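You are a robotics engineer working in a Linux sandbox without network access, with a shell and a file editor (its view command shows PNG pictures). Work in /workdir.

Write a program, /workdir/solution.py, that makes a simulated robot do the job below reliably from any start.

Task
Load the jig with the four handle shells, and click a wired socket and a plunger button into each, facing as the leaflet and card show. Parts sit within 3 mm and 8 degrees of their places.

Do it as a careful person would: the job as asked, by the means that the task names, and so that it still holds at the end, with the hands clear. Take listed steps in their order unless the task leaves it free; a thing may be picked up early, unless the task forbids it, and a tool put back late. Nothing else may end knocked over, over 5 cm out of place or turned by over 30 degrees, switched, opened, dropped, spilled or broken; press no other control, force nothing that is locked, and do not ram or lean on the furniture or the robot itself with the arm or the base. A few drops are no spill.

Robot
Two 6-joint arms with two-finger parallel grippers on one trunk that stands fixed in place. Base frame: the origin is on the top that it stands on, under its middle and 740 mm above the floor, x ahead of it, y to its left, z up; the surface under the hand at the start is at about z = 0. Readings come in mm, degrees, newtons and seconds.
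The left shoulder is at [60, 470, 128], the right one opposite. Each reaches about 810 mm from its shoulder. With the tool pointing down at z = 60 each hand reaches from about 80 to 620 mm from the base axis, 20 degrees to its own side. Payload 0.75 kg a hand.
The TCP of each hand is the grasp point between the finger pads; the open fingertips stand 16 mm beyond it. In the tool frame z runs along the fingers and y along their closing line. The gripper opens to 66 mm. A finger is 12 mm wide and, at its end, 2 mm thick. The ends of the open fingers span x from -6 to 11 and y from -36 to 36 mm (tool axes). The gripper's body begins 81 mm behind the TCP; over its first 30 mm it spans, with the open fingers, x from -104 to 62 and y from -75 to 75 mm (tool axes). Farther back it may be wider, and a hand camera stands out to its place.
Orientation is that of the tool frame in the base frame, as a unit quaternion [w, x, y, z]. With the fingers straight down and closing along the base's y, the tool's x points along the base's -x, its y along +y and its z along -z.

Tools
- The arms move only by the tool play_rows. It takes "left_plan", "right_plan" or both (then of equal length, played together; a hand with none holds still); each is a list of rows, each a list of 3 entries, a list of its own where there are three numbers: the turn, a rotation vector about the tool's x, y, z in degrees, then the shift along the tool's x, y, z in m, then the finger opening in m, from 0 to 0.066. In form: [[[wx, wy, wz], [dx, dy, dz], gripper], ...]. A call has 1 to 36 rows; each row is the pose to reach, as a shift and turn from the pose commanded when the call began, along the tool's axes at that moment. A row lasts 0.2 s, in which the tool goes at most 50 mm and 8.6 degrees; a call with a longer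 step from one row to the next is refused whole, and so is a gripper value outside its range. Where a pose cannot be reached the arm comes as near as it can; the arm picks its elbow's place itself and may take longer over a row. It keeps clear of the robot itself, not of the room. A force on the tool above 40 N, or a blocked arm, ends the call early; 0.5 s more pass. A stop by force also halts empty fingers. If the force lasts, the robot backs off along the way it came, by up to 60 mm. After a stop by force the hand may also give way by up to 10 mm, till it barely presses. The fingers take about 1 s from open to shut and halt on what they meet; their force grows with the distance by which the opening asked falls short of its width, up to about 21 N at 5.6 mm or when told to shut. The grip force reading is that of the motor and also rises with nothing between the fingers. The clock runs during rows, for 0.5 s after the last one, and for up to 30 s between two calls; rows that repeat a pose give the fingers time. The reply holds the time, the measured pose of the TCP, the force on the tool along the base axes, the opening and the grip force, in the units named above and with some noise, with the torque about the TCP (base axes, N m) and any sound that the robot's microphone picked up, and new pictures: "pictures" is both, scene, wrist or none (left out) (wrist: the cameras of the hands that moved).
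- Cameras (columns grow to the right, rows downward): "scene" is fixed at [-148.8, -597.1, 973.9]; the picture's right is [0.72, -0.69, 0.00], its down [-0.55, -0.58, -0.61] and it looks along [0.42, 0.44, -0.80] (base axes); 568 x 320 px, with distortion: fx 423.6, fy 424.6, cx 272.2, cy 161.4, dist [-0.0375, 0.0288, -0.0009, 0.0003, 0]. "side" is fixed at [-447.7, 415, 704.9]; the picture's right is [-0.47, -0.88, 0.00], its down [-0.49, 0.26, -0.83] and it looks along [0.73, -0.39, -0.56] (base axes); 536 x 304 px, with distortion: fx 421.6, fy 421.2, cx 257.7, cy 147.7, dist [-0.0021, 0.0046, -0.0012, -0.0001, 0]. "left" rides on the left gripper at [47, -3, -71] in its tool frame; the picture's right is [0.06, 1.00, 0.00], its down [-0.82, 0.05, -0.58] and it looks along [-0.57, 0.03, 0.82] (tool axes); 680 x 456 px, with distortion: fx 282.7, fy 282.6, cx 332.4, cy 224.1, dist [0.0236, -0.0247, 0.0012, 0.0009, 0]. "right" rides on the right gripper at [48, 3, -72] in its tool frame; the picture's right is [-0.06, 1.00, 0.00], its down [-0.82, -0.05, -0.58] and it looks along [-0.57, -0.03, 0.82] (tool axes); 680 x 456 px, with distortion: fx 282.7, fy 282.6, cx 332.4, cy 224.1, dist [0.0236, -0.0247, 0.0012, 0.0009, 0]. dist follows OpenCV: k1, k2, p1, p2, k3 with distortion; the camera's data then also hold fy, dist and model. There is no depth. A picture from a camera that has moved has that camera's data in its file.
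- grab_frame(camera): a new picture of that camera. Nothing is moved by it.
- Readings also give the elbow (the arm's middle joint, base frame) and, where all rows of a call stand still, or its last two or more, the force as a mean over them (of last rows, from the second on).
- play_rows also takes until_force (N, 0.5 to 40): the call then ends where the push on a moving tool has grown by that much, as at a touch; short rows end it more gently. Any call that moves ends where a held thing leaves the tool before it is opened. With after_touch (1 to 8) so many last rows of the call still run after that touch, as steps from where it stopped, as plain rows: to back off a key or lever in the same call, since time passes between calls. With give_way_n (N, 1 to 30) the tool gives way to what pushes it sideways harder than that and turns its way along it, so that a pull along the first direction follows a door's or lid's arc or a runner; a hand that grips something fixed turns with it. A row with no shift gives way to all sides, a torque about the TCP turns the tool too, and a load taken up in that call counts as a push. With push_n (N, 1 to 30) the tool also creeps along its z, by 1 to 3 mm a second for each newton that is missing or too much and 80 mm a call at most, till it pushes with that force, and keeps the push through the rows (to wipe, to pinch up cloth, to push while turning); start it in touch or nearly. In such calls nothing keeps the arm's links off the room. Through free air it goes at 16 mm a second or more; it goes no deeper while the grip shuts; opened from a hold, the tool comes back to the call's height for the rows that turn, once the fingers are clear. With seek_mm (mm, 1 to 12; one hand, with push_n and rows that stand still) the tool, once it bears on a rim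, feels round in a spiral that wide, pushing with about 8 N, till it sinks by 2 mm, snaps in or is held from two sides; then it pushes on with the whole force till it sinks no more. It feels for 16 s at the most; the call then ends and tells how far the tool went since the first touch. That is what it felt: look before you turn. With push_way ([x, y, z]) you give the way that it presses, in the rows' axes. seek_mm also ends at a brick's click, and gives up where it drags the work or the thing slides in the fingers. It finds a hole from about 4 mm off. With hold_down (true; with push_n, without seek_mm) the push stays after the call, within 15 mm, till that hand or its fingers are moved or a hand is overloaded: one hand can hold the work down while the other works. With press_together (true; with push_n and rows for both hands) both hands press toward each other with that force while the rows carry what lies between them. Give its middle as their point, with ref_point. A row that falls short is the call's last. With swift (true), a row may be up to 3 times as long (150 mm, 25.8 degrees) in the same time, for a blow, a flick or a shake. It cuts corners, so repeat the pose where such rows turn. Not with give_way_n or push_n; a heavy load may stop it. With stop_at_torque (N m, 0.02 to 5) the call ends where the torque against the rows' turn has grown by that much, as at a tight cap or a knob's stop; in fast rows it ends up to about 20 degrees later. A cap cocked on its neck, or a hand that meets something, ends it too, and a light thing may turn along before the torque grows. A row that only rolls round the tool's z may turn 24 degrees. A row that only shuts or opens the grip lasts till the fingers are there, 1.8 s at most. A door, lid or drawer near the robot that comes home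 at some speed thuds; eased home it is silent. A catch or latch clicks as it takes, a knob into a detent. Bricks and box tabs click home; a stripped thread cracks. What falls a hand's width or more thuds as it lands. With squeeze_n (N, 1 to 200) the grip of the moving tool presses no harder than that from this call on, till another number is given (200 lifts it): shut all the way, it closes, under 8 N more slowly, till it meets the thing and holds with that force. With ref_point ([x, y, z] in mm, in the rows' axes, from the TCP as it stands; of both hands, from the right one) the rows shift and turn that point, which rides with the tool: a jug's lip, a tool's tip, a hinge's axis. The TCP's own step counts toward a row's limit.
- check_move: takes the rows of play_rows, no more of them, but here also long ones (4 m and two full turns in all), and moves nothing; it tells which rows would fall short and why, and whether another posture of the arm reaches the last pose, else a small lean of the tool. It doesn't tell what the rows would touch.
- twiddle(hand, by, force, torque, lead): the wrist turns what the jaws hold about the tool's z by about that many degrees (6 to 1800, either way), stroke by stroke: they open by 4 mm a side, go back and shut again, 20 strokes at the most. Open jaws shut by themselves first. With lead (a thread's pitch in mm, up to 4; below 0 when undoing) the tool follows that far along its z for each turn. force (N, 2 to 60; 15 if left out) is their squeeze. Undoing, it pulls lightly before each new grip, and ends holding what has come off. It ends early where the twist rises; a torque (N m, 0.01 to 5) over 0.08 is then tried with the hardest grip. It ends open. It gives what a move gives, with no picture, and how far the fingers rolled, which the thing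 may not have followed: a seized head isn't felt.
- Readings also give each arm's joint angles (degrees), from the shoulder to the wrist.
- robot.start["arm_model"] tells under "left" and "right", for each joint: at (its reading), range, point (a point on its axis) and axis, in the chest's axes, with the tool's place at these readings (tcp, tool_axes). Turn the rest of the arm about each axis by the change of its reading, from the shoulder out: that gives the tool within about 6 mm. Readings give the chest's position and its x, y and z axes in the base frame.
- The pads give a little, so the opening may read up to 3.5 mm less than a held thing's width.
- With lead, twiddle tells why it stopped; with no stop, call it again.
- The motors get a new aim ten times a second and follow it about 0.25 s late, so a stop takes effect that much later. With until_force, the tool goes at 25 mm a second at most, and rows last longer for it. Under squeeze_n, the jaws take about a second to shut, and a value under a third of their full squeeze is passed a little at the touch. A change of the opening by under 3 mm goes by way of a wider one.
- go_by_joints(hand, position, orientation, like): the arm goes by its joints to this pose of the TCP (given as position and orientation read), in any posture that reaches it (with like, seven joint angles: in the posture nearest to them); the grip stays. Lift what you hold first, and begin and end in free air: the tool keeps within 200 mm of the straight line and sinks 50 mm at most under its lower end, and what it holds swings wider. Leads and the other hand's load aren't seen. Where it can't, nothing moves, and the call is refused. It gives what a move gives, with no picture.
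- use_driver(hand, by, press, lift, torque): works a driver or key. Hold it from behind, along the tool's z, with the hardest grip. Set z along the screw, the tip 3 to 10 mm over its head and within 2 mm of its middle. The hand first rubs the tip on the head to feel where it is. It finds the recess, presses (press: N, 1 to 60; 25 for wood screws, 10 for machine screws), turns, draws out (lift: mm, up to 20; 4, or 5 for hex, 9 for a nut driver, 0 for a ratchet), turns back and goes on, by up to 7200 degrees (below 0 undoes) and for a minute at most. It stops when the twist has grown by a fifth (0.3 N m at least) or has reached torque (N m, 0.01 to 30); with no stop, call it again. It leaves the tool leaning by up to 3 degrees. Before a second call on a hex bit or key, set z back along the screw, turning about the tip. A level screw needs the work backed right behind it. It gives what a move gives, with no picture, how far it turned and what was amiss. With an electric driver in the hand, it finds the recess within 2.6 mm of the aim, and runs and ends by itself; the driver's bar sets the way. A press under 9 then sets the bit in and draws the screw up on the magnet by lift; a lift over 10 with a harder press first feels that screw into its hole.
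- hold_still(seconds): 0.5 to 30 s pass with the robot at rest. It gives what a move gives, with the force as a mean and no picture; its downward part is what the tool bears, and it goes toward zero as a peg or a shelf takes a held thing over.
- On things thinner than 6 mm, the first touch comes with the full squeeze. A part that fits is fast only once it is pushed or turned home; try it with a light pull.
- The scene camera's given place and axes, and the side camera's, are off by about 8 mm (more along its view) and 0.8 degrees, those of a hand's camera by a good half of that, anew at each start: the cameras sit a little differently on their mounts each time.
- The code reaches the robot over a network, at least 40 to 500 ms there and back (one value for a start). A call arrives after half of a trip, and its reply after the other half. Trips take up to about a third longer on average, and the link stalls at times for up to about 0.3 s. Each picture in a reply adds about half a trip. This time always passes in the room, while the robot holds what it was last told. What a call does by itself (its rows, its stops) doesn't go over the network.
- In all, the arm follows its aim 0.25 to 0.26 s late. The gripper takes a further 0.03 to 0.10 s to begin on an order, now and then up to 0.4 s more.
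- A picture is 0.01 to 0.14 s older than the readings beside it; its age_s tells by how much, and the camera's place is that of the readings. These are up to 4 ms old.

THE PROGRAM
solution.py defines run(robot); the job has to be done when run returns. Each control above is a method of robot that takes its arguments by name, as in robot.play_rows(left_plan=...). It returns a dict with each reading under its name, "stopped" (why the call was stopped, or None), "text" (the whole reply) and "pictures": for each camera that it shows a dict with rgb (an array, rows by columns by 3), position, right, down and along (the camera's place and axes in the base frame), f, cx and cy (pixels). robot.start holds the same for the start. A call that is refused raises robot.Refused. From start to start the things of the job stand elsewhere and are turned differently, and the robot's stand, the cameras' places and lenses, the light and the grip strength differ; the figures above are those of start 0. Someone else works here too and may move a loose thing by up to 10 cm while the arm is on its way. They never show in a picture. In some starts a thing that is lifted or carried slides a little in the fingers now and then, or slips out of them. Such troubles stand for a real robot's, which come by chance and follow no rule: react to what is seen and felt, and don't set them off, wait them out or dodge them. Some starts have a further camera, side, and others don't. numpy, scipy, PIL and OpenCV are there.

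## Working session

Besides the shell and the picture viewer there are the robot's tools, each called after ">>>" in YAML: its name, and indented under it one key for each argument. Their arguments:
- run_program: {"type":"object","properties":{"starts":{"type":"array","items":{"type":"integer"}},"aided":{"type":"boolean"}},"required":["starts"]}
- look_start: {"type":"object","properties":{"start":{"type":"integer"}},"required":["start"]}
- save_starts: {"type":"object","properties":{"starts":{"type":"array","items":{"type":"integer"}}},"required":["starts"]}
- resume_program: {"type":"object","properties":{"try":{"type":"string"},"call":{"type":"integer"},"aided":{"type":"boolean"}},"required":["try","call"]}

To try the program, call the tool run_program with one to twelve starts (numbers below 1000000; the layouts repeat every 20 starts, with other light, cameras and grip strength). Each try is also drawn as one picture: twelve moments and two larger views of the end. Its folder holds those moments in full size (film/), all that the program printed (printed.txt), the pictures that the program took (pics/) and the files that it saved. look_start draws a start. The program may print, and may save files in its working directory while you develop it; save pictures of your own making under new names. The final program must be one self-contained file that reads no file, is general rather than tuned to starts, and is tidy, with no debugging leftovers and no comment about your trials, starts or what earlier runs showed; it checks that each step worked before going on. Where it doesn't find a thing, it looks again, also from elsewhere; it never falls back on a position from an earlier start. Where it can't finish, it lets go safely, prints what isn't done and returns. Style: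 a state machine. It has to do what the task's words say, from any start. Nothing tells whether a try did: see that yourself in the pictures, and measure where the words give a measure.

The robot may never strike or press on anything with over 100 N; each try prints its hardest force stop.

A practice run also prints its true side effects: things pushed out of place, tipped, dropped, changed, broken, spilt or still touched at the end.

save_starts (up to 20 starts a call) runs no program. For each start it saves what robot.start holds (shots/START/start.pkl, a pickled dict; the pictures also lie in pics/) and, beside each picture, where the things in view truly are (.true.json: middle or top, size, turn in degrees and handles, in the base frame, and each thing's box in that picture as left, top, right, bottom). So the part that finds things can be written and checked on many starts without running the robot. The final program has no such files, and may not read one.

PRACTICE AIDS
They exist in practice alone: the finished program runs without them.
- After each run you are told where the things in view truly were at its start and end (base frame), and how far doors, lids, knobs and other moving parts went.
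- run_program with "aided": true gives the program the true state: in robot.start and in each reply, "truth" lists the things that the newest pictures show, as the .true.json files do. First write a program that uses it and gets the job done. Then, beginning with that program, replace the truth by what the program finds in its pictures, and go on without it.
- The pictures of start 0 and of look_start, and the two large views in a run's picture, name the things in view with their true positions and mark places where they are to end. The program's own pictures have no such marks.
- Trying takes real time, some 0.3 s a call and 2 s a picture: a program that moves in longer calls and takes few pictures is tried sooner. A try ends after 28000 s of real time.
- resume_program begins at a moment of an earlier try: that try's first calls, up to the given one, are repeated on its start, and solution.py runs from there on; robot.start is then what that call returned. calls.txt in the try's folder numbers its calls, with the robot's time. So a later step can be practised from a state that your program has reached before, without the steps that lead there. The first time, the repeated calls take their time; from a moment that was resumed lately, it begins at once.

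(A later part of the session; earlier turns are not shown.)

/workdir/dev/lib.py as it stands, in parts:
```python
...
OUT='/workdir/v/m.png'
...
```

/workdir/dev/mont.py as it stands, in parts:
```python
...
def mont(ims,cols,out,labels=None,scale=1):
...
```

```bash
cd /workdir; cat src/f_site.py; cat dev/lib.py dev/rec.py dev/c1.py dev/v6.py dev/tr.py dev/sh.py
```

```text
# --------------------------------------------------------------------------- free space

class Thing:
    """A body at a place."""

    def __init__(self, body, pose):
        self.body, self.pose = body, pose

    @property
    def centre(self):
        return apply(self.pose, self.body.centre)


class Relief:
    """The heights of things over the table, on a grid of 1 mm."""

    CORNER, SIZE = np.array([-320, -700]), np.array([1200, 1400])

    def __init__(self, things):
        self.grown = {}
        fine, coarse = np.zeros((2, *self.SIZE), np.float32)
        for thing in things:
            large = thing.body.corners[:, 2].max() > 60
            points = apply(thing.pose, thing.body.skin(5.0 if large else 1.0))
            np.maximum.at(coarse if large else fine, self.cells(points), points[:, 2])
        self.heights = np.maximum(fine, cv2.dilate(coarse, np.ones((7, 7), np.uint8)))

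    def cells(self, points):
        cells = np.clip(points[..., :2] - self.CORNER + 0.5, 0, self.SIZE - 1).astype(np.int32)
        return cells[..., 0], cells[..., 1]

    def height(self, points, margin=1):
        """The greatest height within the margin around each point."""
        if margin not in self.grown:
            disc = cv2.getStructuringElement(cv2.MORPH_ELLIPSE, (2 * margin + 1,) * 2)
            self.grown[margin] = cv2.dilate(self.heights, disc)
        return self.grown[margin][self.cells(points)]

    def gap(self, poses, points, margin):
        """For each pose, the least height of the points over what lies below them."""
        gaps = []
        for some in np.array_split(poses.reshape(-1, 4, 4), poses.size * len(points) // 4000000 + 1):
            placed = apply(some, points)
            gaps.append((placed[..., 2] - self.height(placed, margin)).min(-1))
        return np.concatenate(gaps).reshape(poses.shape[:-2])

    def bulk_gap(self, tools):
        """Room around the hand's body, to the things below and to the robot's post."""
        placed = apply(tools, BULK[::3])
        to_post = norm(placed - (placed @ POST_AXIS)[..., None] * POST_AXIS).min(-1) - 40
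        return np.minimum(self.gap(tools, BULK, 14) - 6, to_post)

    def in_sight(self, eyes, target, spare):
        """Whether a point can be seen from each eye, apart from what is within spare of it."""
        lines = target + unit(eyes - target)[..., None, :] * np.arange(spare, 110, 3)[:, None]
        return (lines[..., 2] > self.height(lines)).all(-1)


class Pilot:
    """Moves the arms through free space, one at a time."""

    def __init__(self, arms):
        self.arms, self.barred, self.parked = arms, [], set()

    def ease(self, arm, tools):
        """1 where the arm is comfortable at these poses, below 0 where it can't take them."""
        joints = arm.joints_for(tools)
        ease = np.minimum(np.minimum(arm.room(joints) / 12, (joints[..., 2] - 17) / 22), 1)
        for owner, pose in self.barred:
            near = (norm(tools[..., :3, 3] - pose[:3, 3]) < 30) & (angle_between(tools, pose) < 20)
            ease = np.where(near & (owner is arm), -1, ease)
        return ease

    @staticmethod
    def rise(arm, tool, height):
        """Joints on the way up until the fingertips are at the height, drawn in where needed."""
        lift = max(height - apply(tool, TIP)[2], 0)
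        inward = unit((arm.shoulder - tool[:3, 3]) * [1, 1, 0])
        shares = np.linspace(0, 1, int(lift / 20) + 2)[:, None]
        for pull in (0, 15, 40, 80, 130):
            path = arm.joints_for(move(*(shares * lift * Z + shares ** 2 * pull * inward).T) @ tool)
            if arm.room(path[-1]) > 3:
                break
        return path

    def route(self, arm, goal, relief, load):
        """A joint path up, across and down that keeps clear of everything."""
        cloud = np.vstack([finger_cloud(round(max(arm.width, arm.opening)))[::3], load])
        for height in (70, 100, 150, 220, 300, 380):
            up, down = self.rise(arm, arm.tool, height), self.rise(arm, goal, height)[::-1]
            across = np.linspace(up[-1], down[0], int(np.abs(down[0] - up[-1]).max() / 2) + 2)
            tools = arm.tool_at(np.vstack([up[1:], across, down[:-1]]))
            if (relief.gap(arm.tool_at(across), cloud, 14).min() > 14
                    and relief.bulk_gap(tools).min() > min(0, relief.bulk_gap(arm.tool) - 2)):
                return np.vstack([up[1:], down])
        return None

    def travel(self, arm, goal, relief, load=np.zeros((0, 3)), onward=None):
        """Take the tool to the goal; onward is a pose that it has to reach from there."""
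        for other in self.arms:
            if other is not arm:
                self.park(other, relief)
        self.go(arm, goal, relief, load, onward)

    def go(self, arm, goal, relief, load=np.zeros((0, 3)), onward=None):
        path = self.route(arm, goal, relief, load)
        beyond = np.zeros((0, 6)) if onward is None else arm.joints_for(onward)
        if path is None or not arm.can_follow(np.vstack([path, beyond])):
            self.barred.append((arm, goal if onward is None else onward))
            raise Trouble(f"the {arm.side} arm has no free way to a pose")
        self.parked.discard(arm)
        arm.follow(path, rest=2)

    def park(self, arm, relief):
        if arm not in self.parked:
            self.go(arm, move(270, arm.sign * 430, 260) @ pointing(0), relief)
            self.parked.add(arm)

    def viewpoint(self, target, distance, relief, earlier=(), arms=None, spare=14):
        """The best arm and tool pose to look at a point, from another side than the earlier eyes."""
        yaws, pitches = combinations(np.arange(-180, 180, 15), [-25, -12, 0, 12, 25, 38])
        attitudes, best = pointing(yaws, pitches), (-np.inf, None, None)
        for arm in arms or self.arms:
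            sight = apply(arm.mount, distance * np.array([0, -0.26, 0.966]))
            tools = move(*(target - apply(attitudes, sight)).T) @ attitudes
            eyes = apply(tools, arm.mount[:3, 3])
            slant = np.degrees(np.arccos(unit(eyes - target)[:, 2]))
            ease = self.ease(arm, tools)
            score = ease - np.abs(slant - 30) / 40 + relief.in_sight(eyes, target, spare) * 2
            score -= np.abs(arm.joints_for(tools) - arm.joints).max(1) / 600
            for eye in earlier:
                apart = np.degrees(np.arccos(np.clip(unit(eyes - target) @ unit(eye - target), -1, 1)))
                score -= np.maximum(50 - apart, 0) / 20
            free = (relief.gap(tools, finger_cloud(WIDE)[::3], 14) > 8) & (relief.bulk_gap(tools) > 4)
            score[~free | (ease < 0)] = -np.inf
            if score.max() > best[0]:
                best = score.max(), arm, tools[score.argmax()]
        if best[1] is None:
            raise Trouble("a place can't be looked at")
        return best[1:]


import sys,glob,pickle,os,time
sys.path.insert(0,'/workdir/dev')
from mont import mont
for f in sorted(glob.glob('/workdir/src/[a-y]_*.py')): exec(compile(open(f).read(),f,'exec'),globals())
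np.set_printoptions(suppress=True,precision=2,linewidth=170)
OUT='/workdir/v/m.png'
class Fake:
    class Refused(Exception): pass
    def __init__(s,start): s.start=start
def draw(view,uvs=(),c=None,r=None,k=2,gam=1,mask=False):
    im=view.rgb[:,:,::-1].copy();x0=y0=0
    if mask: im[view.free==0]=im[view.free==0]//2+np.array([0,0,90],np.uint8)
    if c is not None:
        x0,y0=int(c[0]-r),int(c[1]-r);im=cv2.warpAffine(im,np.float32([[1,0,-x0],[0,1,-y0]]),(2*r,2*r))
    im=cv2.resize((255*(im/255.)**gam).astype(np.uint8),None,fx=k,fy=k,interpolation=cv2.INTER_CUBIC)
    for uv,col in zip(uvs,[(0,255,255),(0,0,255),(255,255,0),(255,0,255),(0,255,0)]*9):
        for u in np.reshape(uv,(-1,2)): cv2.circle(im,tuple((((u-[x0,y0]+.5)*k-.5)*8).round().astype(int).tolist()),4,col,-1,cv2.LINE_AA,3)
    return im
def load(run):
    d=sorted(glob.glob(f'/workdir/runs/{run}*'))[-1];start,log,extra=pickle.load(open(d+'/log.pkl','rb'))
    files=sorted(f for f in glob.glob(d+'/pics/*.png') if not os.path.basename(f).startswith('000'))
    n=0
    for name,k,r in log:
        if isinstance(r,dict):
            for c in r['pictures']: r['pictures'][c]['file']=files[n];assert c in files[n][-10:],(c,files[n]);n+=1
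    return start,log,extra
def withrgb(p): return {**p,'rgb':cv2.imread(p['file'])[:,:,::-1].copy()}
def restored(run):
    start,values=pickle.load(open('/workdir/dev/st7.pkl','rb'));arms=[Arm(Fake(start),s) for s in ('left','right')];rig=Rig(arms)
    for a,own in zip(arms,values[3:].reshape(2,15)): a.errors,a.base=own[:6].copy(),move(*own[12:]);a.mount=a.told_mount@nudge(own[6:12])
    rig.jig=move(*values[:2],10)@turn(Z,values[2])
    d=sorted(glob.glob(f'/workdir/runs/{run}*'))[-1];s,log,tags=pickle.load(open(d+'/log.pkl','rb'))
    files=sorted(f for f in glob.glob(d+'/pics/*.png'))[-len(tags):];V=[]
    for (i,side,tag),f in zip(tags,files):
        r=log[i][2];v=View(withrgb({**r['pictures'][side],'file':f}),arms[side=='right'],r[side+'_grip_width']);v.tag=tag;V.append(v)
    return arms,rig,V
shell_sel=lambda e:(e.outward[:,2]>.5)&(e.points[:,2]>4)

import pickle, time, traceback
class Rec:
    def __init__(s,robot): s._r=robot;s.start=robot.start;s.Refused=robot.Refused;s.log=[];s.f=open('dev.txt','w')
    def __getattr__(s,name):
        def call(**k):
            try: r=getattr(s._r,name)(**k)
            except s.Refused as e:
                s.log.append((name,k,e.args));s.say('REFUSED',name,e);raise
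            s.log.append((name,k,{**r,'pictures':{c:{a:b for a,b in p.items() if a!='rgb'} for c,p in (r.get('pictures') or {}).items()}} if isinstance(r,dict) else r))
            return r
        return call
    def say(s,*a): print('[%d]'%len(s.log),*a,file=s.f,flush=True)
    def close(s): pickle.dump((s.start,s.log,getattr(s,'extra',None)),open('log.pkl','wb'))
np.set_printoptions(suppress=True,precision=2,linewidth=170)
_run=run
def run(robot):
    global say
    r=Rec(robot);say=r.say
    try: _run(r)
    except Exception: traceback.print_exc()
    finally: r.close()
STATIONS = [(160, 260, 250, -60, 15), (280, 60, 250, 30, 30), (-40, 180, 250, 0, 15), (40, 220, 250, 30, 15),
            (400, 460, 250, -90, 0), (400, 380, 250, 180, 30), (360, 180, 250, 150, 30), (320, 60, 250, 150, 15)]
def run(robot):
    arms=[Arm(robot,s) for s in ('left','right')];rig=Rig(arms);pilot=Pilot(arms);robot.extra=tags=[];truth={}
    def note(r):
        for t in r.get('truth') or []: truth[t['name'],tuple(t['centre'])]=t
    def snap(a,tag):
        v=a.photograph();tags.append((len(robot.log)-1,a.side,tag));note(a.reply);return v
    note(robot.start)
    fixed=[Thing(POST_FOOT,move())]+[Thing(ARM_FOOT,move(*a.shoulder[:2])) for a in arms];relief=Relief(fixed);V=[]
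    for a in arms: rig.see_fingers(View(robot.start['pictures'][a.side],a,a.width))
    for a in arms:
        for k,(x,y,z,yaw,pitch) in enumerate(STATIONS):
            try: pilot.travel(a,move(x,a.sign*y,z)@pointing(a.sign*yaw,pitch),relief)
            except Trouble as e: say(k,e,robot.log[-1][2]['text']);continue
            if k==0: a.grip(14);rig.see_fingers(snap(a,'fing'));a.grip(66)
            V.append(snap(a,'survey'))
            if k in (1,4): rig.see_fingers(V[-1])
    todo=V
    for k in range(3): todo=[v for v in todo if rig.see_jig(v) is None]
    say(rig.values,[rig.sightings_of(a) for a in arms])
    things=fixed+[Thing(JIG,rig.jig)];parts=[]
    for t in truth.values():
        B={'leaflet':LEAFLET,'detail card':CARD,'narrow foam tray':TRAY,'long parts block':BLOCK,'handle shell':SHELL}.get(t['name'])
        if B: things.append(Thing(B,move(*t['centre'])@turn(Z,t['yaw'])@move(*-B.centre)))
        if t['name'][0] in 'wp' or (B is SHELL and t['tilt']>5): parts.append(t)
    tags.append(('truth',list(truth.values())));relief=Relief(things)
    odd=lambda t:(t['tilt'] not in (0,29))*2+(t['centre'][2]>11)
    for t in sorted(sorted(parts,key=odd)[-5:],key=lambda t:-t['centre'][1]):
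        eyes=[];who=None;c=np.array(t['centre']);c[2]=max(c[2],7)
        for k in range(2):
            try:
                a,g=pilot.viewpoint(c,200 if t['name'][0]=='h' else 145,relief,eyes,who,45 if t['name'][0]=='h' else 14);who=[a];pilot.travel(a,g,relief);eyes.append(snap(a,t).eye)
            except Trouble as e: say(t['name'],c,e,robot.log[-1][2]['text'][:300])
    for a in arms: pilot.park(a,relief)
from lib import *
def calibrated(run):
    start,log,tags=load(run);rb=Fake(start);arms=[Arm(rb,s) for s in ('left','right')];rig=Rig(arms);V=[]
    for a in arms: rig.see_fingers(View(start['pictures'][a.side],a,a.width))
    for t in tags:
        if len(t)!=3: continue
        i,side,tag=t;a=arms[side=='right'];r=log[i][2];v=View(withrgb(r['pictures'][side]),a,r[side+'_grip_width']);v.tag=tag;v.call=i;V.append(v)
    for v in V:
        if v.tag=='fing': rig.see_fingers(v)
    for k in range(2):
      for v in V:
        if v.tag=='survey' and not getattr(v,'used',0): v.used=rig.see_jig(v) is not None;(k or rig.see_fingers(v))
    for v in V: v.update()
    return arms,rig,V,tags
if __name__=='__main__':
    arms,rig,V,tags=calibrated('006');print(rig.values,norm(rig.misfits(rig.values[None])[0]))
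    S=[v for v in V if v.tag=='shell']
    mont([draw(v,c=v.pixels(np.array([350+7,89+19,10.])),r=110,k=2.1) for v in S],4,OUT)
import json,glob
def truth(i):
    d={}
    for f in glob.glob(f'/workdir/shots/{i}/pics/*.true.json'):
        for t in json.load(open(f))['things']:
            d[(t['name'],tuple(t['centre']))]=t
    return sorted(d.values(),key=lambda t:t['name'])
if __name__=='__main__':
  for i in range(20):
    T=truth(i)
    print('--',i)
    for n in sorted(set(t['name'] for t in T)):
        print('  ',n[:8],' | '.join('%d %d %d y%d t%d'%(*t['centre'],t['yaw'],t['tilt']) for t in T if t['name']==n), )
  print(set((t['name'],tuple(t['size'])) for i in range(20) for t in truth(i)))
from lib import *
d=sorted(glob.glob(f'/workdir/runs/{sys.argv[1]}*'))[-1];fs=[f for f in sorted(glob.glob(d+'/pics/*.png')) if not os.path.basename(f).startswith('000')]
a,b=int(sys.argv[2]),int(sys.argv[3]);fs=fs[a:b or None];crop=len(sys.argv)>4
ims=[cv2.imread(f) for f in fs]
if crop: ims=[cv2.resize(i[80:300,220:460],None,fx=2,fy=2,interpolation=cv2.INTER_CUBIC) for i in ims]
mont(ims,4 if crop else 3,OUT,[os.path.basename(f) for f in fs],1 if crop else .9)
```

```bash
cd /workdir; python dev/tr.py; ls runs/011_start39 runs/011_start39/* | head -60; cat runs/011_start39/dev.txt | cut -c1-400; ls shots | head -30; ls shots/0 shots/0/pics
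```

```text
-- 0
   detail c 597 -458 133 y-78 t0
   handle s 99 61 14 y-104 t0 | 571 277 14 y103 t0 | 311 87 25 y-86 t3 | 457 235 24 y-97 t0
   leaflet 640 -41 133 y-86 t0
   long par 225 -332 14 y-73 t0
   narrow f 355 239 8 y-93 t0
   plunger  235 -405 10 y-175 t0 | 476 -279 10 y30 t0 | 441 -426 10 y8 t0 | 322 -49 20 y132 t0
   wired so 457 -234 2 y178 t29 | 232 4 7 y-146 t12 | 179 -119 2 y-41 t29 | 146 -63 2 y0 t29
-- 1
   detail c 666 -297 133 y-90 t0
   handle s 129 26 14 y150 t0 | 175 291 24 y-86 t0 | 280 287 24 y-94 t0 | 475 22 14 y119 t0
   leaflet 644 83 133 y-88 t0
   long par 233 -267 14 y-113 t0
   narrow f 246 293 8 y-96 t0
   plunger  329 -121 20 y-94 t0 | 411 -363 10 y-1 t0 | 336 -92 20 y62 t0 | 386 -334 10 y97 t0
   wired so 442 -190 2 y65 t29 | 229 -55 2 y-96 t29 | 148 -190 2 y-24 t29 | 454 -249 2 y95 t29
-- 2
   detail c 602 -258 133 y-94 t0
   handle s 99 261 14 y-147 t0 | 239 335 24 y-159 t0 | 363 384 24 y-3 t0 | 367 189 19 y61 t8
   leaflet 597 110 133 y-92 t0
   long par 282 -204 14 y-93 t0
   narrow f 299 348 8 y-92 t0
   plunger  399 3 10 y112 t0 | 109 -91 10 y167 t0 | 176 15 4 y91 t91 | 268 -311 10 y159 t0
   wired so 428 -235 2 y61 t29 | 133 -252 2 y-81 t29 | 346 -82 7 y2 t12 | 238 -294 2 y-172 t29
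-- 3
   detail c 616 -341 133 y-80 t0
   handle s 579 374 14 y-79 t0 | 275 386 24 y1 t0 | 180 146 14 y-33 t0 | 400 210 21 y-27 t10
   leaflet 650 50 133 y-92 t0
   long par 379 -224 14 y-100 t0
   narrow f 343 378 8 y-81 t0
   plunger  233 -189 10 y175 t0 | 213 -160 10 y-81 t0 | 468 2 10 y-128 t0 | 421 96 10 y-86 t0
   wired so 247 -260 8 y-78 t157 | 489 -70 2 y154 t29 | 203 -121 2 y118 t29 | 492 -273 17 y-138 t90
-- 4
   detail c 578 -410 133 y-99 t0
   handle s 74 86 14 y176 t0 | 147 259 24 y-118 t0 | 258 239 24 y-93 t0 | 326 238 24 y-99 t0
   leaflet 590 -48 133 y-91 t0
   long par 337 -323 14 y-87 t0
   narrow f 224 244 8 y-95 t0
   plunger  264 -153 20 y-132 t0 | 438 -39 10 y-18 t0 | 239 -13 20 y7 t0 | 286 -65 20 y-42 t0
   wired so 412 -260 17 y50 t90 | 125 -35 2 y27 t29 | 168 -268 2 y-70 t29 | 329 -138 20 y169 t11
-- 5
   handle s 231 257 24 y-170 t0 | 158 34 19 y63 t15 | 336 285 24 y96 t0 | 394 73 14 y171 t0
   leaflet 581 -48 133 y-93 t0
   long par 340 -340 14 y-124 t0
   narrow f 234 262 8 y-83 t0
   plunger  188 -395 10 y-46 t0 | 166 -48 10 y134 t0 | 366 -7 10 y-136 t0 | 165 -148 10 y24 t0
   wired so 405 -115 2 y-122 t29 | 122 -216 2 y-2 t29 | 275 -158 12 y-179 t29 | 249 -317 9 y-72 t50
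-- 6
   detail c 559 -418 133 y-89 t0
   handle s 65 103 14 y-178 t0 | 485 258 14 y125 t0 | 292 134 19 y2 t14 | 359 235 24 y-92 t0
   leaflet 511 -45 133 y-90 t0
   long par 232 -304 14 y-93 t0
   narrow f 257 230 8 y-88 t0
   plunger  251 -226 10 y60 t0 | 348 -78 10 y-94 t0 | 396 -289 10 y-102 t0 | 239 -400 10 y-40 t0
   wired so 326 -229 2 y148 t29 | 322 -94 3 y-143 t65 | 46 -334 2 y36 t29 | 364 -193 2 y-27 t29
-- 7
   handle s 430 269 14 y-106 t0 | 109 31 14 y-90 t0 | 265 273 24 y-154 t0 | 396 121 14 y167 t0
   leaflet 582 -44 133 y-86 t0
   long par 282 -304 14 y-93 t0
   narrow f 216 249 8 y-86 t0
   plunger  424 -196 10 y62 t0 | 221 -79 20 y61 t0 | 347 -168 4 y-90 t91
   wired so 368 -114 2 y167 t29 | 282 -94 17 y-117 t12 | 361 -206 2 y169 t29 | 382 1 3 y-99 t65
-- 8
   detail c 541 -423 133 y-78 t0
   handle s 212 216 24 y-82 t0 | 394 105 14 y-160 t0 | 59 183 14 y-1 t0 | 425 335 14 y-179 t0
   leaflet 596 -31 133 y-85 t0
   long par 282 -304 14 y-93 t0
   narrow f 313 226 8 y-86 t0
   plunger  244 -25 20 y178 t0 | 312 -65 20 y149 t0
   wired so 221 -386 2 y-51 t29 | 400 -216 2 y157 t29 | 329 -130 7 y-25 t12 | 246 -188 12 y-89 t29
-- 9
   detail c 574 -426 133 y-76 t0
   handle s 133 -38 14 y-1 t0 | 320 305 24 y-94 t0 | 458 116 14 y-104 t0 | 396 313 24 y72 t0
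   leaflet 650 31 133 y-90 t0
   long par 332 -254 14 y-93 t0
   narrow f 354 301 8 y-91 t0
   plunger  342 -370 10 y-37 t0 | 403 -110 4 y-78 t91 | 488 7 10 y35 t0 | 166 -199 10 y174 t0
   wired so 161 -109 2 y-43 t29 | 223 -85 2 y73 t29 | 394 -370 2 y-98 t29
-- 10
   detail c 542 -456 133 y-87 t0
   handle s 158 -39 19 y-122 t8 | 174 104 21 y-154 t9 | 392 108 14 y-150 t0 | 383 275 24 y-84 t0
   leaflet 588 -33 133 y-86 t0
   long par 236 -260 14 y-93 t0
   narrow f 283 256 8 y-80 t0
   plunger  112 -147 10 y141 t0 | 365 -156 10 y149 t0 | 232 -266 22 y75 t0
   wired so 412 -257 2 y-58 t29 | 171 -225 14 y150 t29 | 414 -42 2 y12 t29 | 306 -394 2 y-85 t29
-- 11
   detail c 618 -401 133 y-69 t0
   handle s 328 164 24 y-156 t0 | 213 95 19 y107 t10 | 276 335 24 y152 t0 | 504 374 14 y43 t0
   leaflet 625 -3 133 y-90 t0
   long par 356 -299 14 y-89 t0
   narrow f 274 323 8 y-101 t0
   plunger  364 18 20 y-113 t0 | 300 -183 10 y93 t0 | 205 -159 10 y117 t0 | 361 -12 20 y108 t0
   wired so 286 49 16 y-55 t14 | 447 -268 8 y-19 t8 | 236 -333 2 y-142 t29 | 161 -206 2 y88 t29
-- 12
   detail c 655 -378 133 y-94 t0
   handle s 197 98 18 y-153 t7 | 553 289 14 y-105 t0 | 431 -27 18 y-29 t7 | 382 265 24 y-101 t0
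   leaflet 637 -26 133 y-83 t0
   long par 332 -304 14 y-93 t0
   narrow f 335 274 8 y-85 t0
   plunger  468 -398 10 y108 t0 | 201 -405 10 y129 t0 | 256 -55 20 y-11 t0 | 324 -414 10 y-142 t0
   wired so 198 -276 2 y4 t29 | 172 -216 2 y-55 t29 | 427 -212 2 y-117 t29 | 429 -135 2 y158 t29
-- 13
   detail c 533 -390 133 y-86 t0
   handle s 28 189 14 y105 t0 | 223 282 24 y-91 t0 | 291 278 24 y-86 t0 | 350 89 14 y70 t0
   leaflet 529 31 133 y-85 t0
   long par 238 -243 14 y-101 t0
   narrow f 257 280 8 y-88 t0
   plunger  368 -261 10 y-134 t0 | 354 -221 10 y97 t0 | 314 -330 4 y-44 t92 | 352 -38 10 y121 t0
   wired so 127 -110 2 y-100 t29 | 332 -103 2 y-75 t29 | 191 -353 2 y58 t29 | 123 -262 2 y-159 t29
-- 14
   detail c 452 -433 133 y-120 t0
   handle s 154 99 19 y-147 t7 | 309 253 24 y-140 t0 | 398 129 14 y46 t0 | 404 262 24 y-87 t0
   leaflet 592 30 133 y-85 t0
   long par 194 -268 14 y-87 t0
   narrow f 303 250 8 y-83 t0
   plunger  288 -290 10 y111 t0 | 403 -135 10 y35 t0 | 415 -195 10 y-100 t0 | 173 -371 10 y-58 t0
   wired so 115 -148 2 y16 t29 | 273 -165 12 y41 t29 | 421 -243 2 y116 t29 | 245 -396 2 y100 t29
-- 15
   detail c 617 -382 133 y-79 t0
   handle s 136 297 24 y-81 t0 | 418 167 19 y-178 t18 | 271 309 24 y-83 t0 | 339 319 24 y-89 t0
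   leaflet 646 77 133 y-84 t0
   long par 332 -254 14 y-93 t0
   narrow f 237 309 8 y-85 t0
   plunger  239 -322 10 y91 t0 | 404 8 10 y-75 t0 | 341 -375 10 y45 t0 | 223 -45 10 y-161 t0
   wired so 346 61 15 y13 t19 | 197 24 2 y172 t29 | 286 60 12 y70 t29 | 347 -328 2 y-100 t29
-- 16
   detail c 509 -455 133 y-98 t0
   handle s 175 5 14 y98 t0 | 200 161 18 y-46 t15 | 345 307 24 y-101 t0 | 447 133 14 y-58 t0
   leaflet 618 74 133 y-91 t0
   long par 384 -226 14 y-79 t0
   narrow f 312 318 8 y-103 t0
   plunger  407 -5 10 y-23 t0 | 203 -252 10 y27 t0 | 490 -254 10 y-167 t0 | 341 -342 10 y32 t0
   wired so 460 -60 2 y-177 t29 | 211 -104 2 y-36 t29 | 311 -32 12 y16 t29 | 362 -191 8 y106 t8
-- 17
   detail c 551 -326 133 y-83 t0
   handle s 201 68 19 y169 t7 | 111 250 14 y-102 t0 | 436 159 14 y-84 t0 | 392 439 14 y9 t0
   leaflet 630 51 133 y-91 t0
   long par 332 -204 14 y-93 t0
   narrow f 288 320 8 y-81 t0
   plunger  342 -54 20 y144 t0 | 437 -120 10 y6 t0 | 327 -3 20 y-81 t0 | 420 -309 10 y99 t0
   wired so 201 -121 2 y-78 t29 | 213 -78 8 y68 t157 | 285 42 14 y-86 t24 | 475 25 2 y-153 t29
-- 18
   detail c 590 -376 133 y-92 t0
   handle s 397 152 22 y140 t9 | 103 262 14 y-116 t0 | 389 282 24 y-88 t0 | 576 315 14 y-58 t0
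   leaflet 639 8 133 y-90 t0
   long par 332 -254 14 y-93 t0
   narrow f 355 285 8 y-90 t0
   plunger  441 -130 10 y-3 t0 | 469 -345 10 y-92 t0 | 286 -93 15 y-107 t91
   wired so 227 -161 6 y159 t90 | 455 23 2 y-177 t29 | 294 43 12 y111 t29
-- 19
   handle s 266 81 19 y-48 t8 | 216 233 24 y-114 t0 | -104 75 14 y-113 t0 | 410 245 14 y67 t0
   leaflet 477 -49 133 y-89 t0
   long par 182 -304 14 y-93 t0
   narrow f 207 230 8 y-88 t0
   plunger  254 -83 4 y-73 t91 | 187 -87 20 y-139 t0 | 312 -15 10 y16 t0 | 79 -94 10 y179 t0
   wired so 308 -218 2 y42 t29 | 280 -106 2 y14 t29 | 214 -458 2 y113 t29 | 335 -341 2 y130 t29
{('leaflet', (420.0, 193.0, 265.0)), ('plunger button', (11.0, 9.0, 19.0)), ('narrow foam tray', (150.0, 290.0, 16.0)), ('detail card', (220.0, 193.0, 265.0)), ('wired socket', (34.0, 21.0, 19.0)), ('long parts block', (100.0, 174.0, 28.0)), ('handle shell', (105.0, 44.0, 27.0))}
runs/011_start39/calls.txt
runs/011_start39/dev.txt
runs/011_start39/film.png
runs/011_start39/log.pkl
runs/011_start39/printed.txt
runs/011_start39/solution.py

runs/011_start39:
calls.txt
dev.txt
film
film.png
log.pkl
pics
printed.txt
solution.py

runs/011_start39/film:
00_0s.png
01_14s.png
02_26s.png
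03_32s.png
04_45s.png
05_55s.png
06_67s.png
07_78s.png
08_89s.png
09_94s.png
10_106s.png
11_119s.png

runs/011_start39/pics:
000_left.json
000_left.png
000_right.json
000_right.png
000_scene.json
000_scene.png
000_side.json
000_side.png
007_left.json
007_left.png
010_left.json
010_left.png
014_left.json
014_left.png
017_left.json
017_left.png
025_left.json
025_left.png
029_left.json
029_left.png
032_left.json
032_left.png
036_left.json
036_left.png
048_left.json
048_left.png
054_left.json
054_left.png
[16] 3 the left arm was stopped: stopped in row 7 (left hand): the arm was blocked (upper arm on something outside); the commanded pose is now the measured one time: 28.2
left_position: [28.1, 214.2, 248.8]
left_orientation: [-0.119, -0.225, 0.967, -0.03]
left_contact_force: [-0.8, 2.2, -5.7]
left_mean force: [0.79, -10.08, 8.43]
left_torque: [-0.26, -0.09, 0.08]
left_grip_width: 66.1
left_grasp_force: 0.0
left_joint angles: [87.1, -23.7, 0.0, 110.7, 12.9, 87.2, 113.2]
left_elbow: [56.9, 536.0, 426.8]
right_position: [265.9, -433.6, 260.9]
right_orientation: [0.01, -0.002, 1.0, 0.01]
right_contact_force: [2.1, -0.8, 0.9]
right_mean force: [0.94, 1.58, 0.54]
right_torque: [0.04, 0.01, 0.03]
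right_grip_width: 66.1
right_grasp_force: 0.1
right_joint angles: [9.1, -28.9, 0.0, 111.0, 1.0, 96.6, 9.0]
right_elbow: [-32.0, -485.0, 419.7]
left joints allow a turn about the tool's z of: [280.0, -60.0]
the left upper arm leant on something, up to 36 N
chest position: [-0.1, -0.0, 128.1]
chest axes: [[1.0, 0.0, 0.0], [0.0, 1.0, 0.0], [0.0, 0.0, 1.0]]
hardest press of base, trunk or arm so far: 31 N
stops so far: 1
stopped in row 7 (left hand): the arm was blocked (upper arm on something outside); the commanded pose is now the measured one
[30] 0 the left arm has no free way to a pose left hand would fall short: row 29 (row 29: joint 6 at its end (1 is at the shoulder); short by 7.0 mm and 195.0 degrees; another posture of the arm reaches the last pose)
[31] 1 the left arm has no free way to a pose left hand would fall short: row 29 (row 29: joint 6 at its end (1 is at the shoulder); short by 7.0 mm and 195.0 degrees; another posture of the arm reaches the last pose)
[32] 2 the left arm has no free way to a pose left hand would fall short: row 29 (row 29: joint 6 at its end (1 is at the shoulder); short by 7.0 mm and 195.0 degrees; another posture of the arm reaches the last pose)
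[33] 3 the left arm has no free way to a pose left hand would fall short: row 29 (row 29: joint 6 at its end (1 is at the shoulder); short by 7.0 mm and 195.0 degrees; another posture of the arm reaches the last pose)
[34] 4 the left arm has no free way to a pose left hand would fall short: row 29 (row 29: joint 6 at its end (1 is at the shoulder); short by 7.0 mm and 195.0 degrees; another posture of the arm reaches the last pose)
[35] 5 the left arm has no free way to a pose left hand would fall short: row 29 (row 29: joint 6 at its end (1 is at the shoulder); short by 7.0 mm and 195.0 degrees; another posture of the arm reaches the last pose)
[36] 6 the left arm has no free way to a pose left hand would fall short: row 29 (row 29: joint 6 at its end (1 is at the shoulder); short by 7.0 mm and 195.0 degrees; another posture of the arm reaches the last pose)
[37] 7 the left arm has no free way to a pose left hand would fall short: row 29 (row 29: joint 6 at its end (1 is at the shoulder); short by 7.0 mm and 195.0 degrees; another posture of the arm reaches the last pose)
[37] [187.15 -40.15   1.37  -0.     0.39   0.17   3.97  -2.96  -2.83  -3.63   2.55  -5.08  -0.3    0.1   -0.61  -0.     0.    -0.31   0.     0.     0.     0.     0.     0.
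   3.12   2.76  -0.97   0.31   0.11  -0.29   0.     0.     0.  ] [4, 0]
0
1
10
11
12
13
14
15
16
17
18
19
2
3
4
5
6
7
8
9
shots/0:
pics
start.pkl

shots/0/pics:
000_left.json
000_left.png
000_left.true.json
000_right.json
000_right.png
000_right.true.json
000_scene.json
000_scene.png
000_scene.true.json
000_side.json
000_side.png
000_side.true.json
```

View /workdir/start0/pics/000_scene.png

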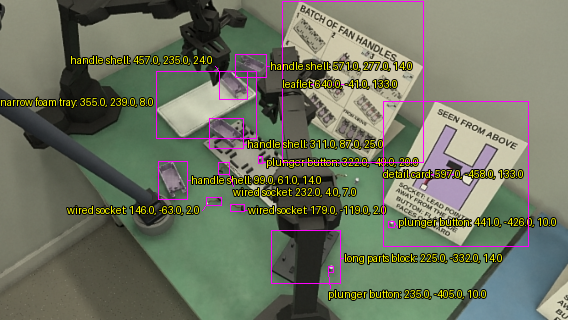

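```bash
cd /workdir; python - <<'E'
import sys;sys.path.insert(0,'dev')
from lib import *
fs=['runs/011_start39/pics/000_scene.png','runs/011_start39/pics/000_side.png','runs/011_start39/film/02_26s.png','runs/011_start39/film/03_32s.png']
ims=[cv2.resize(cv2.imread(f),(800,450)) for f in fs]
mont(ims,2,OUT)
E
cat dev/mont.py
```

```text
import sys,cv2,numpy as np
def mont(ims,cols,out,labels=None,scale=1):
    ims=[cv2.resize(i,None,fx=scale,fy=scale,interpolation=cv2.INTER_CUBIC if scale>1 else cv2.INTER_AREA) if scale!=1 else i.copy() for i in ims]
    h=max(i.shape[0] for i in ims);w=max(i.shape[1] for i in ims)
    rows=(len(ims)+cols-1)//cols
    o=np.zeros((rows*h,cols*w,3),np.uint8)
    for k,i in enumerate(ims):
        if i.ndim==2: i=cv2.cvtColor(i,cv2.COLOR_GRAY2BGR)
        if labels: i=np.ascontiguousarray(i);cv2.putText(i,str(labels[k]),(3,14),0,0.45,(0,255,255),1)
        o[k//cols*h:k//cols*h+i.shape[0],k%cols*w:k%cols*w+i.shape[1]]=i
    cv2.imwrite(out,o)
if __name__=='__main__':
    cols=int(sys.argv[1]);sc=float(sys.argv[2]);fs=sys.argv[3:]
    mont([cv2.imread(f) for f in fs],cols,'/workdir/v/m.png',[f.split('/')[-1] for f in fs],sc)
```

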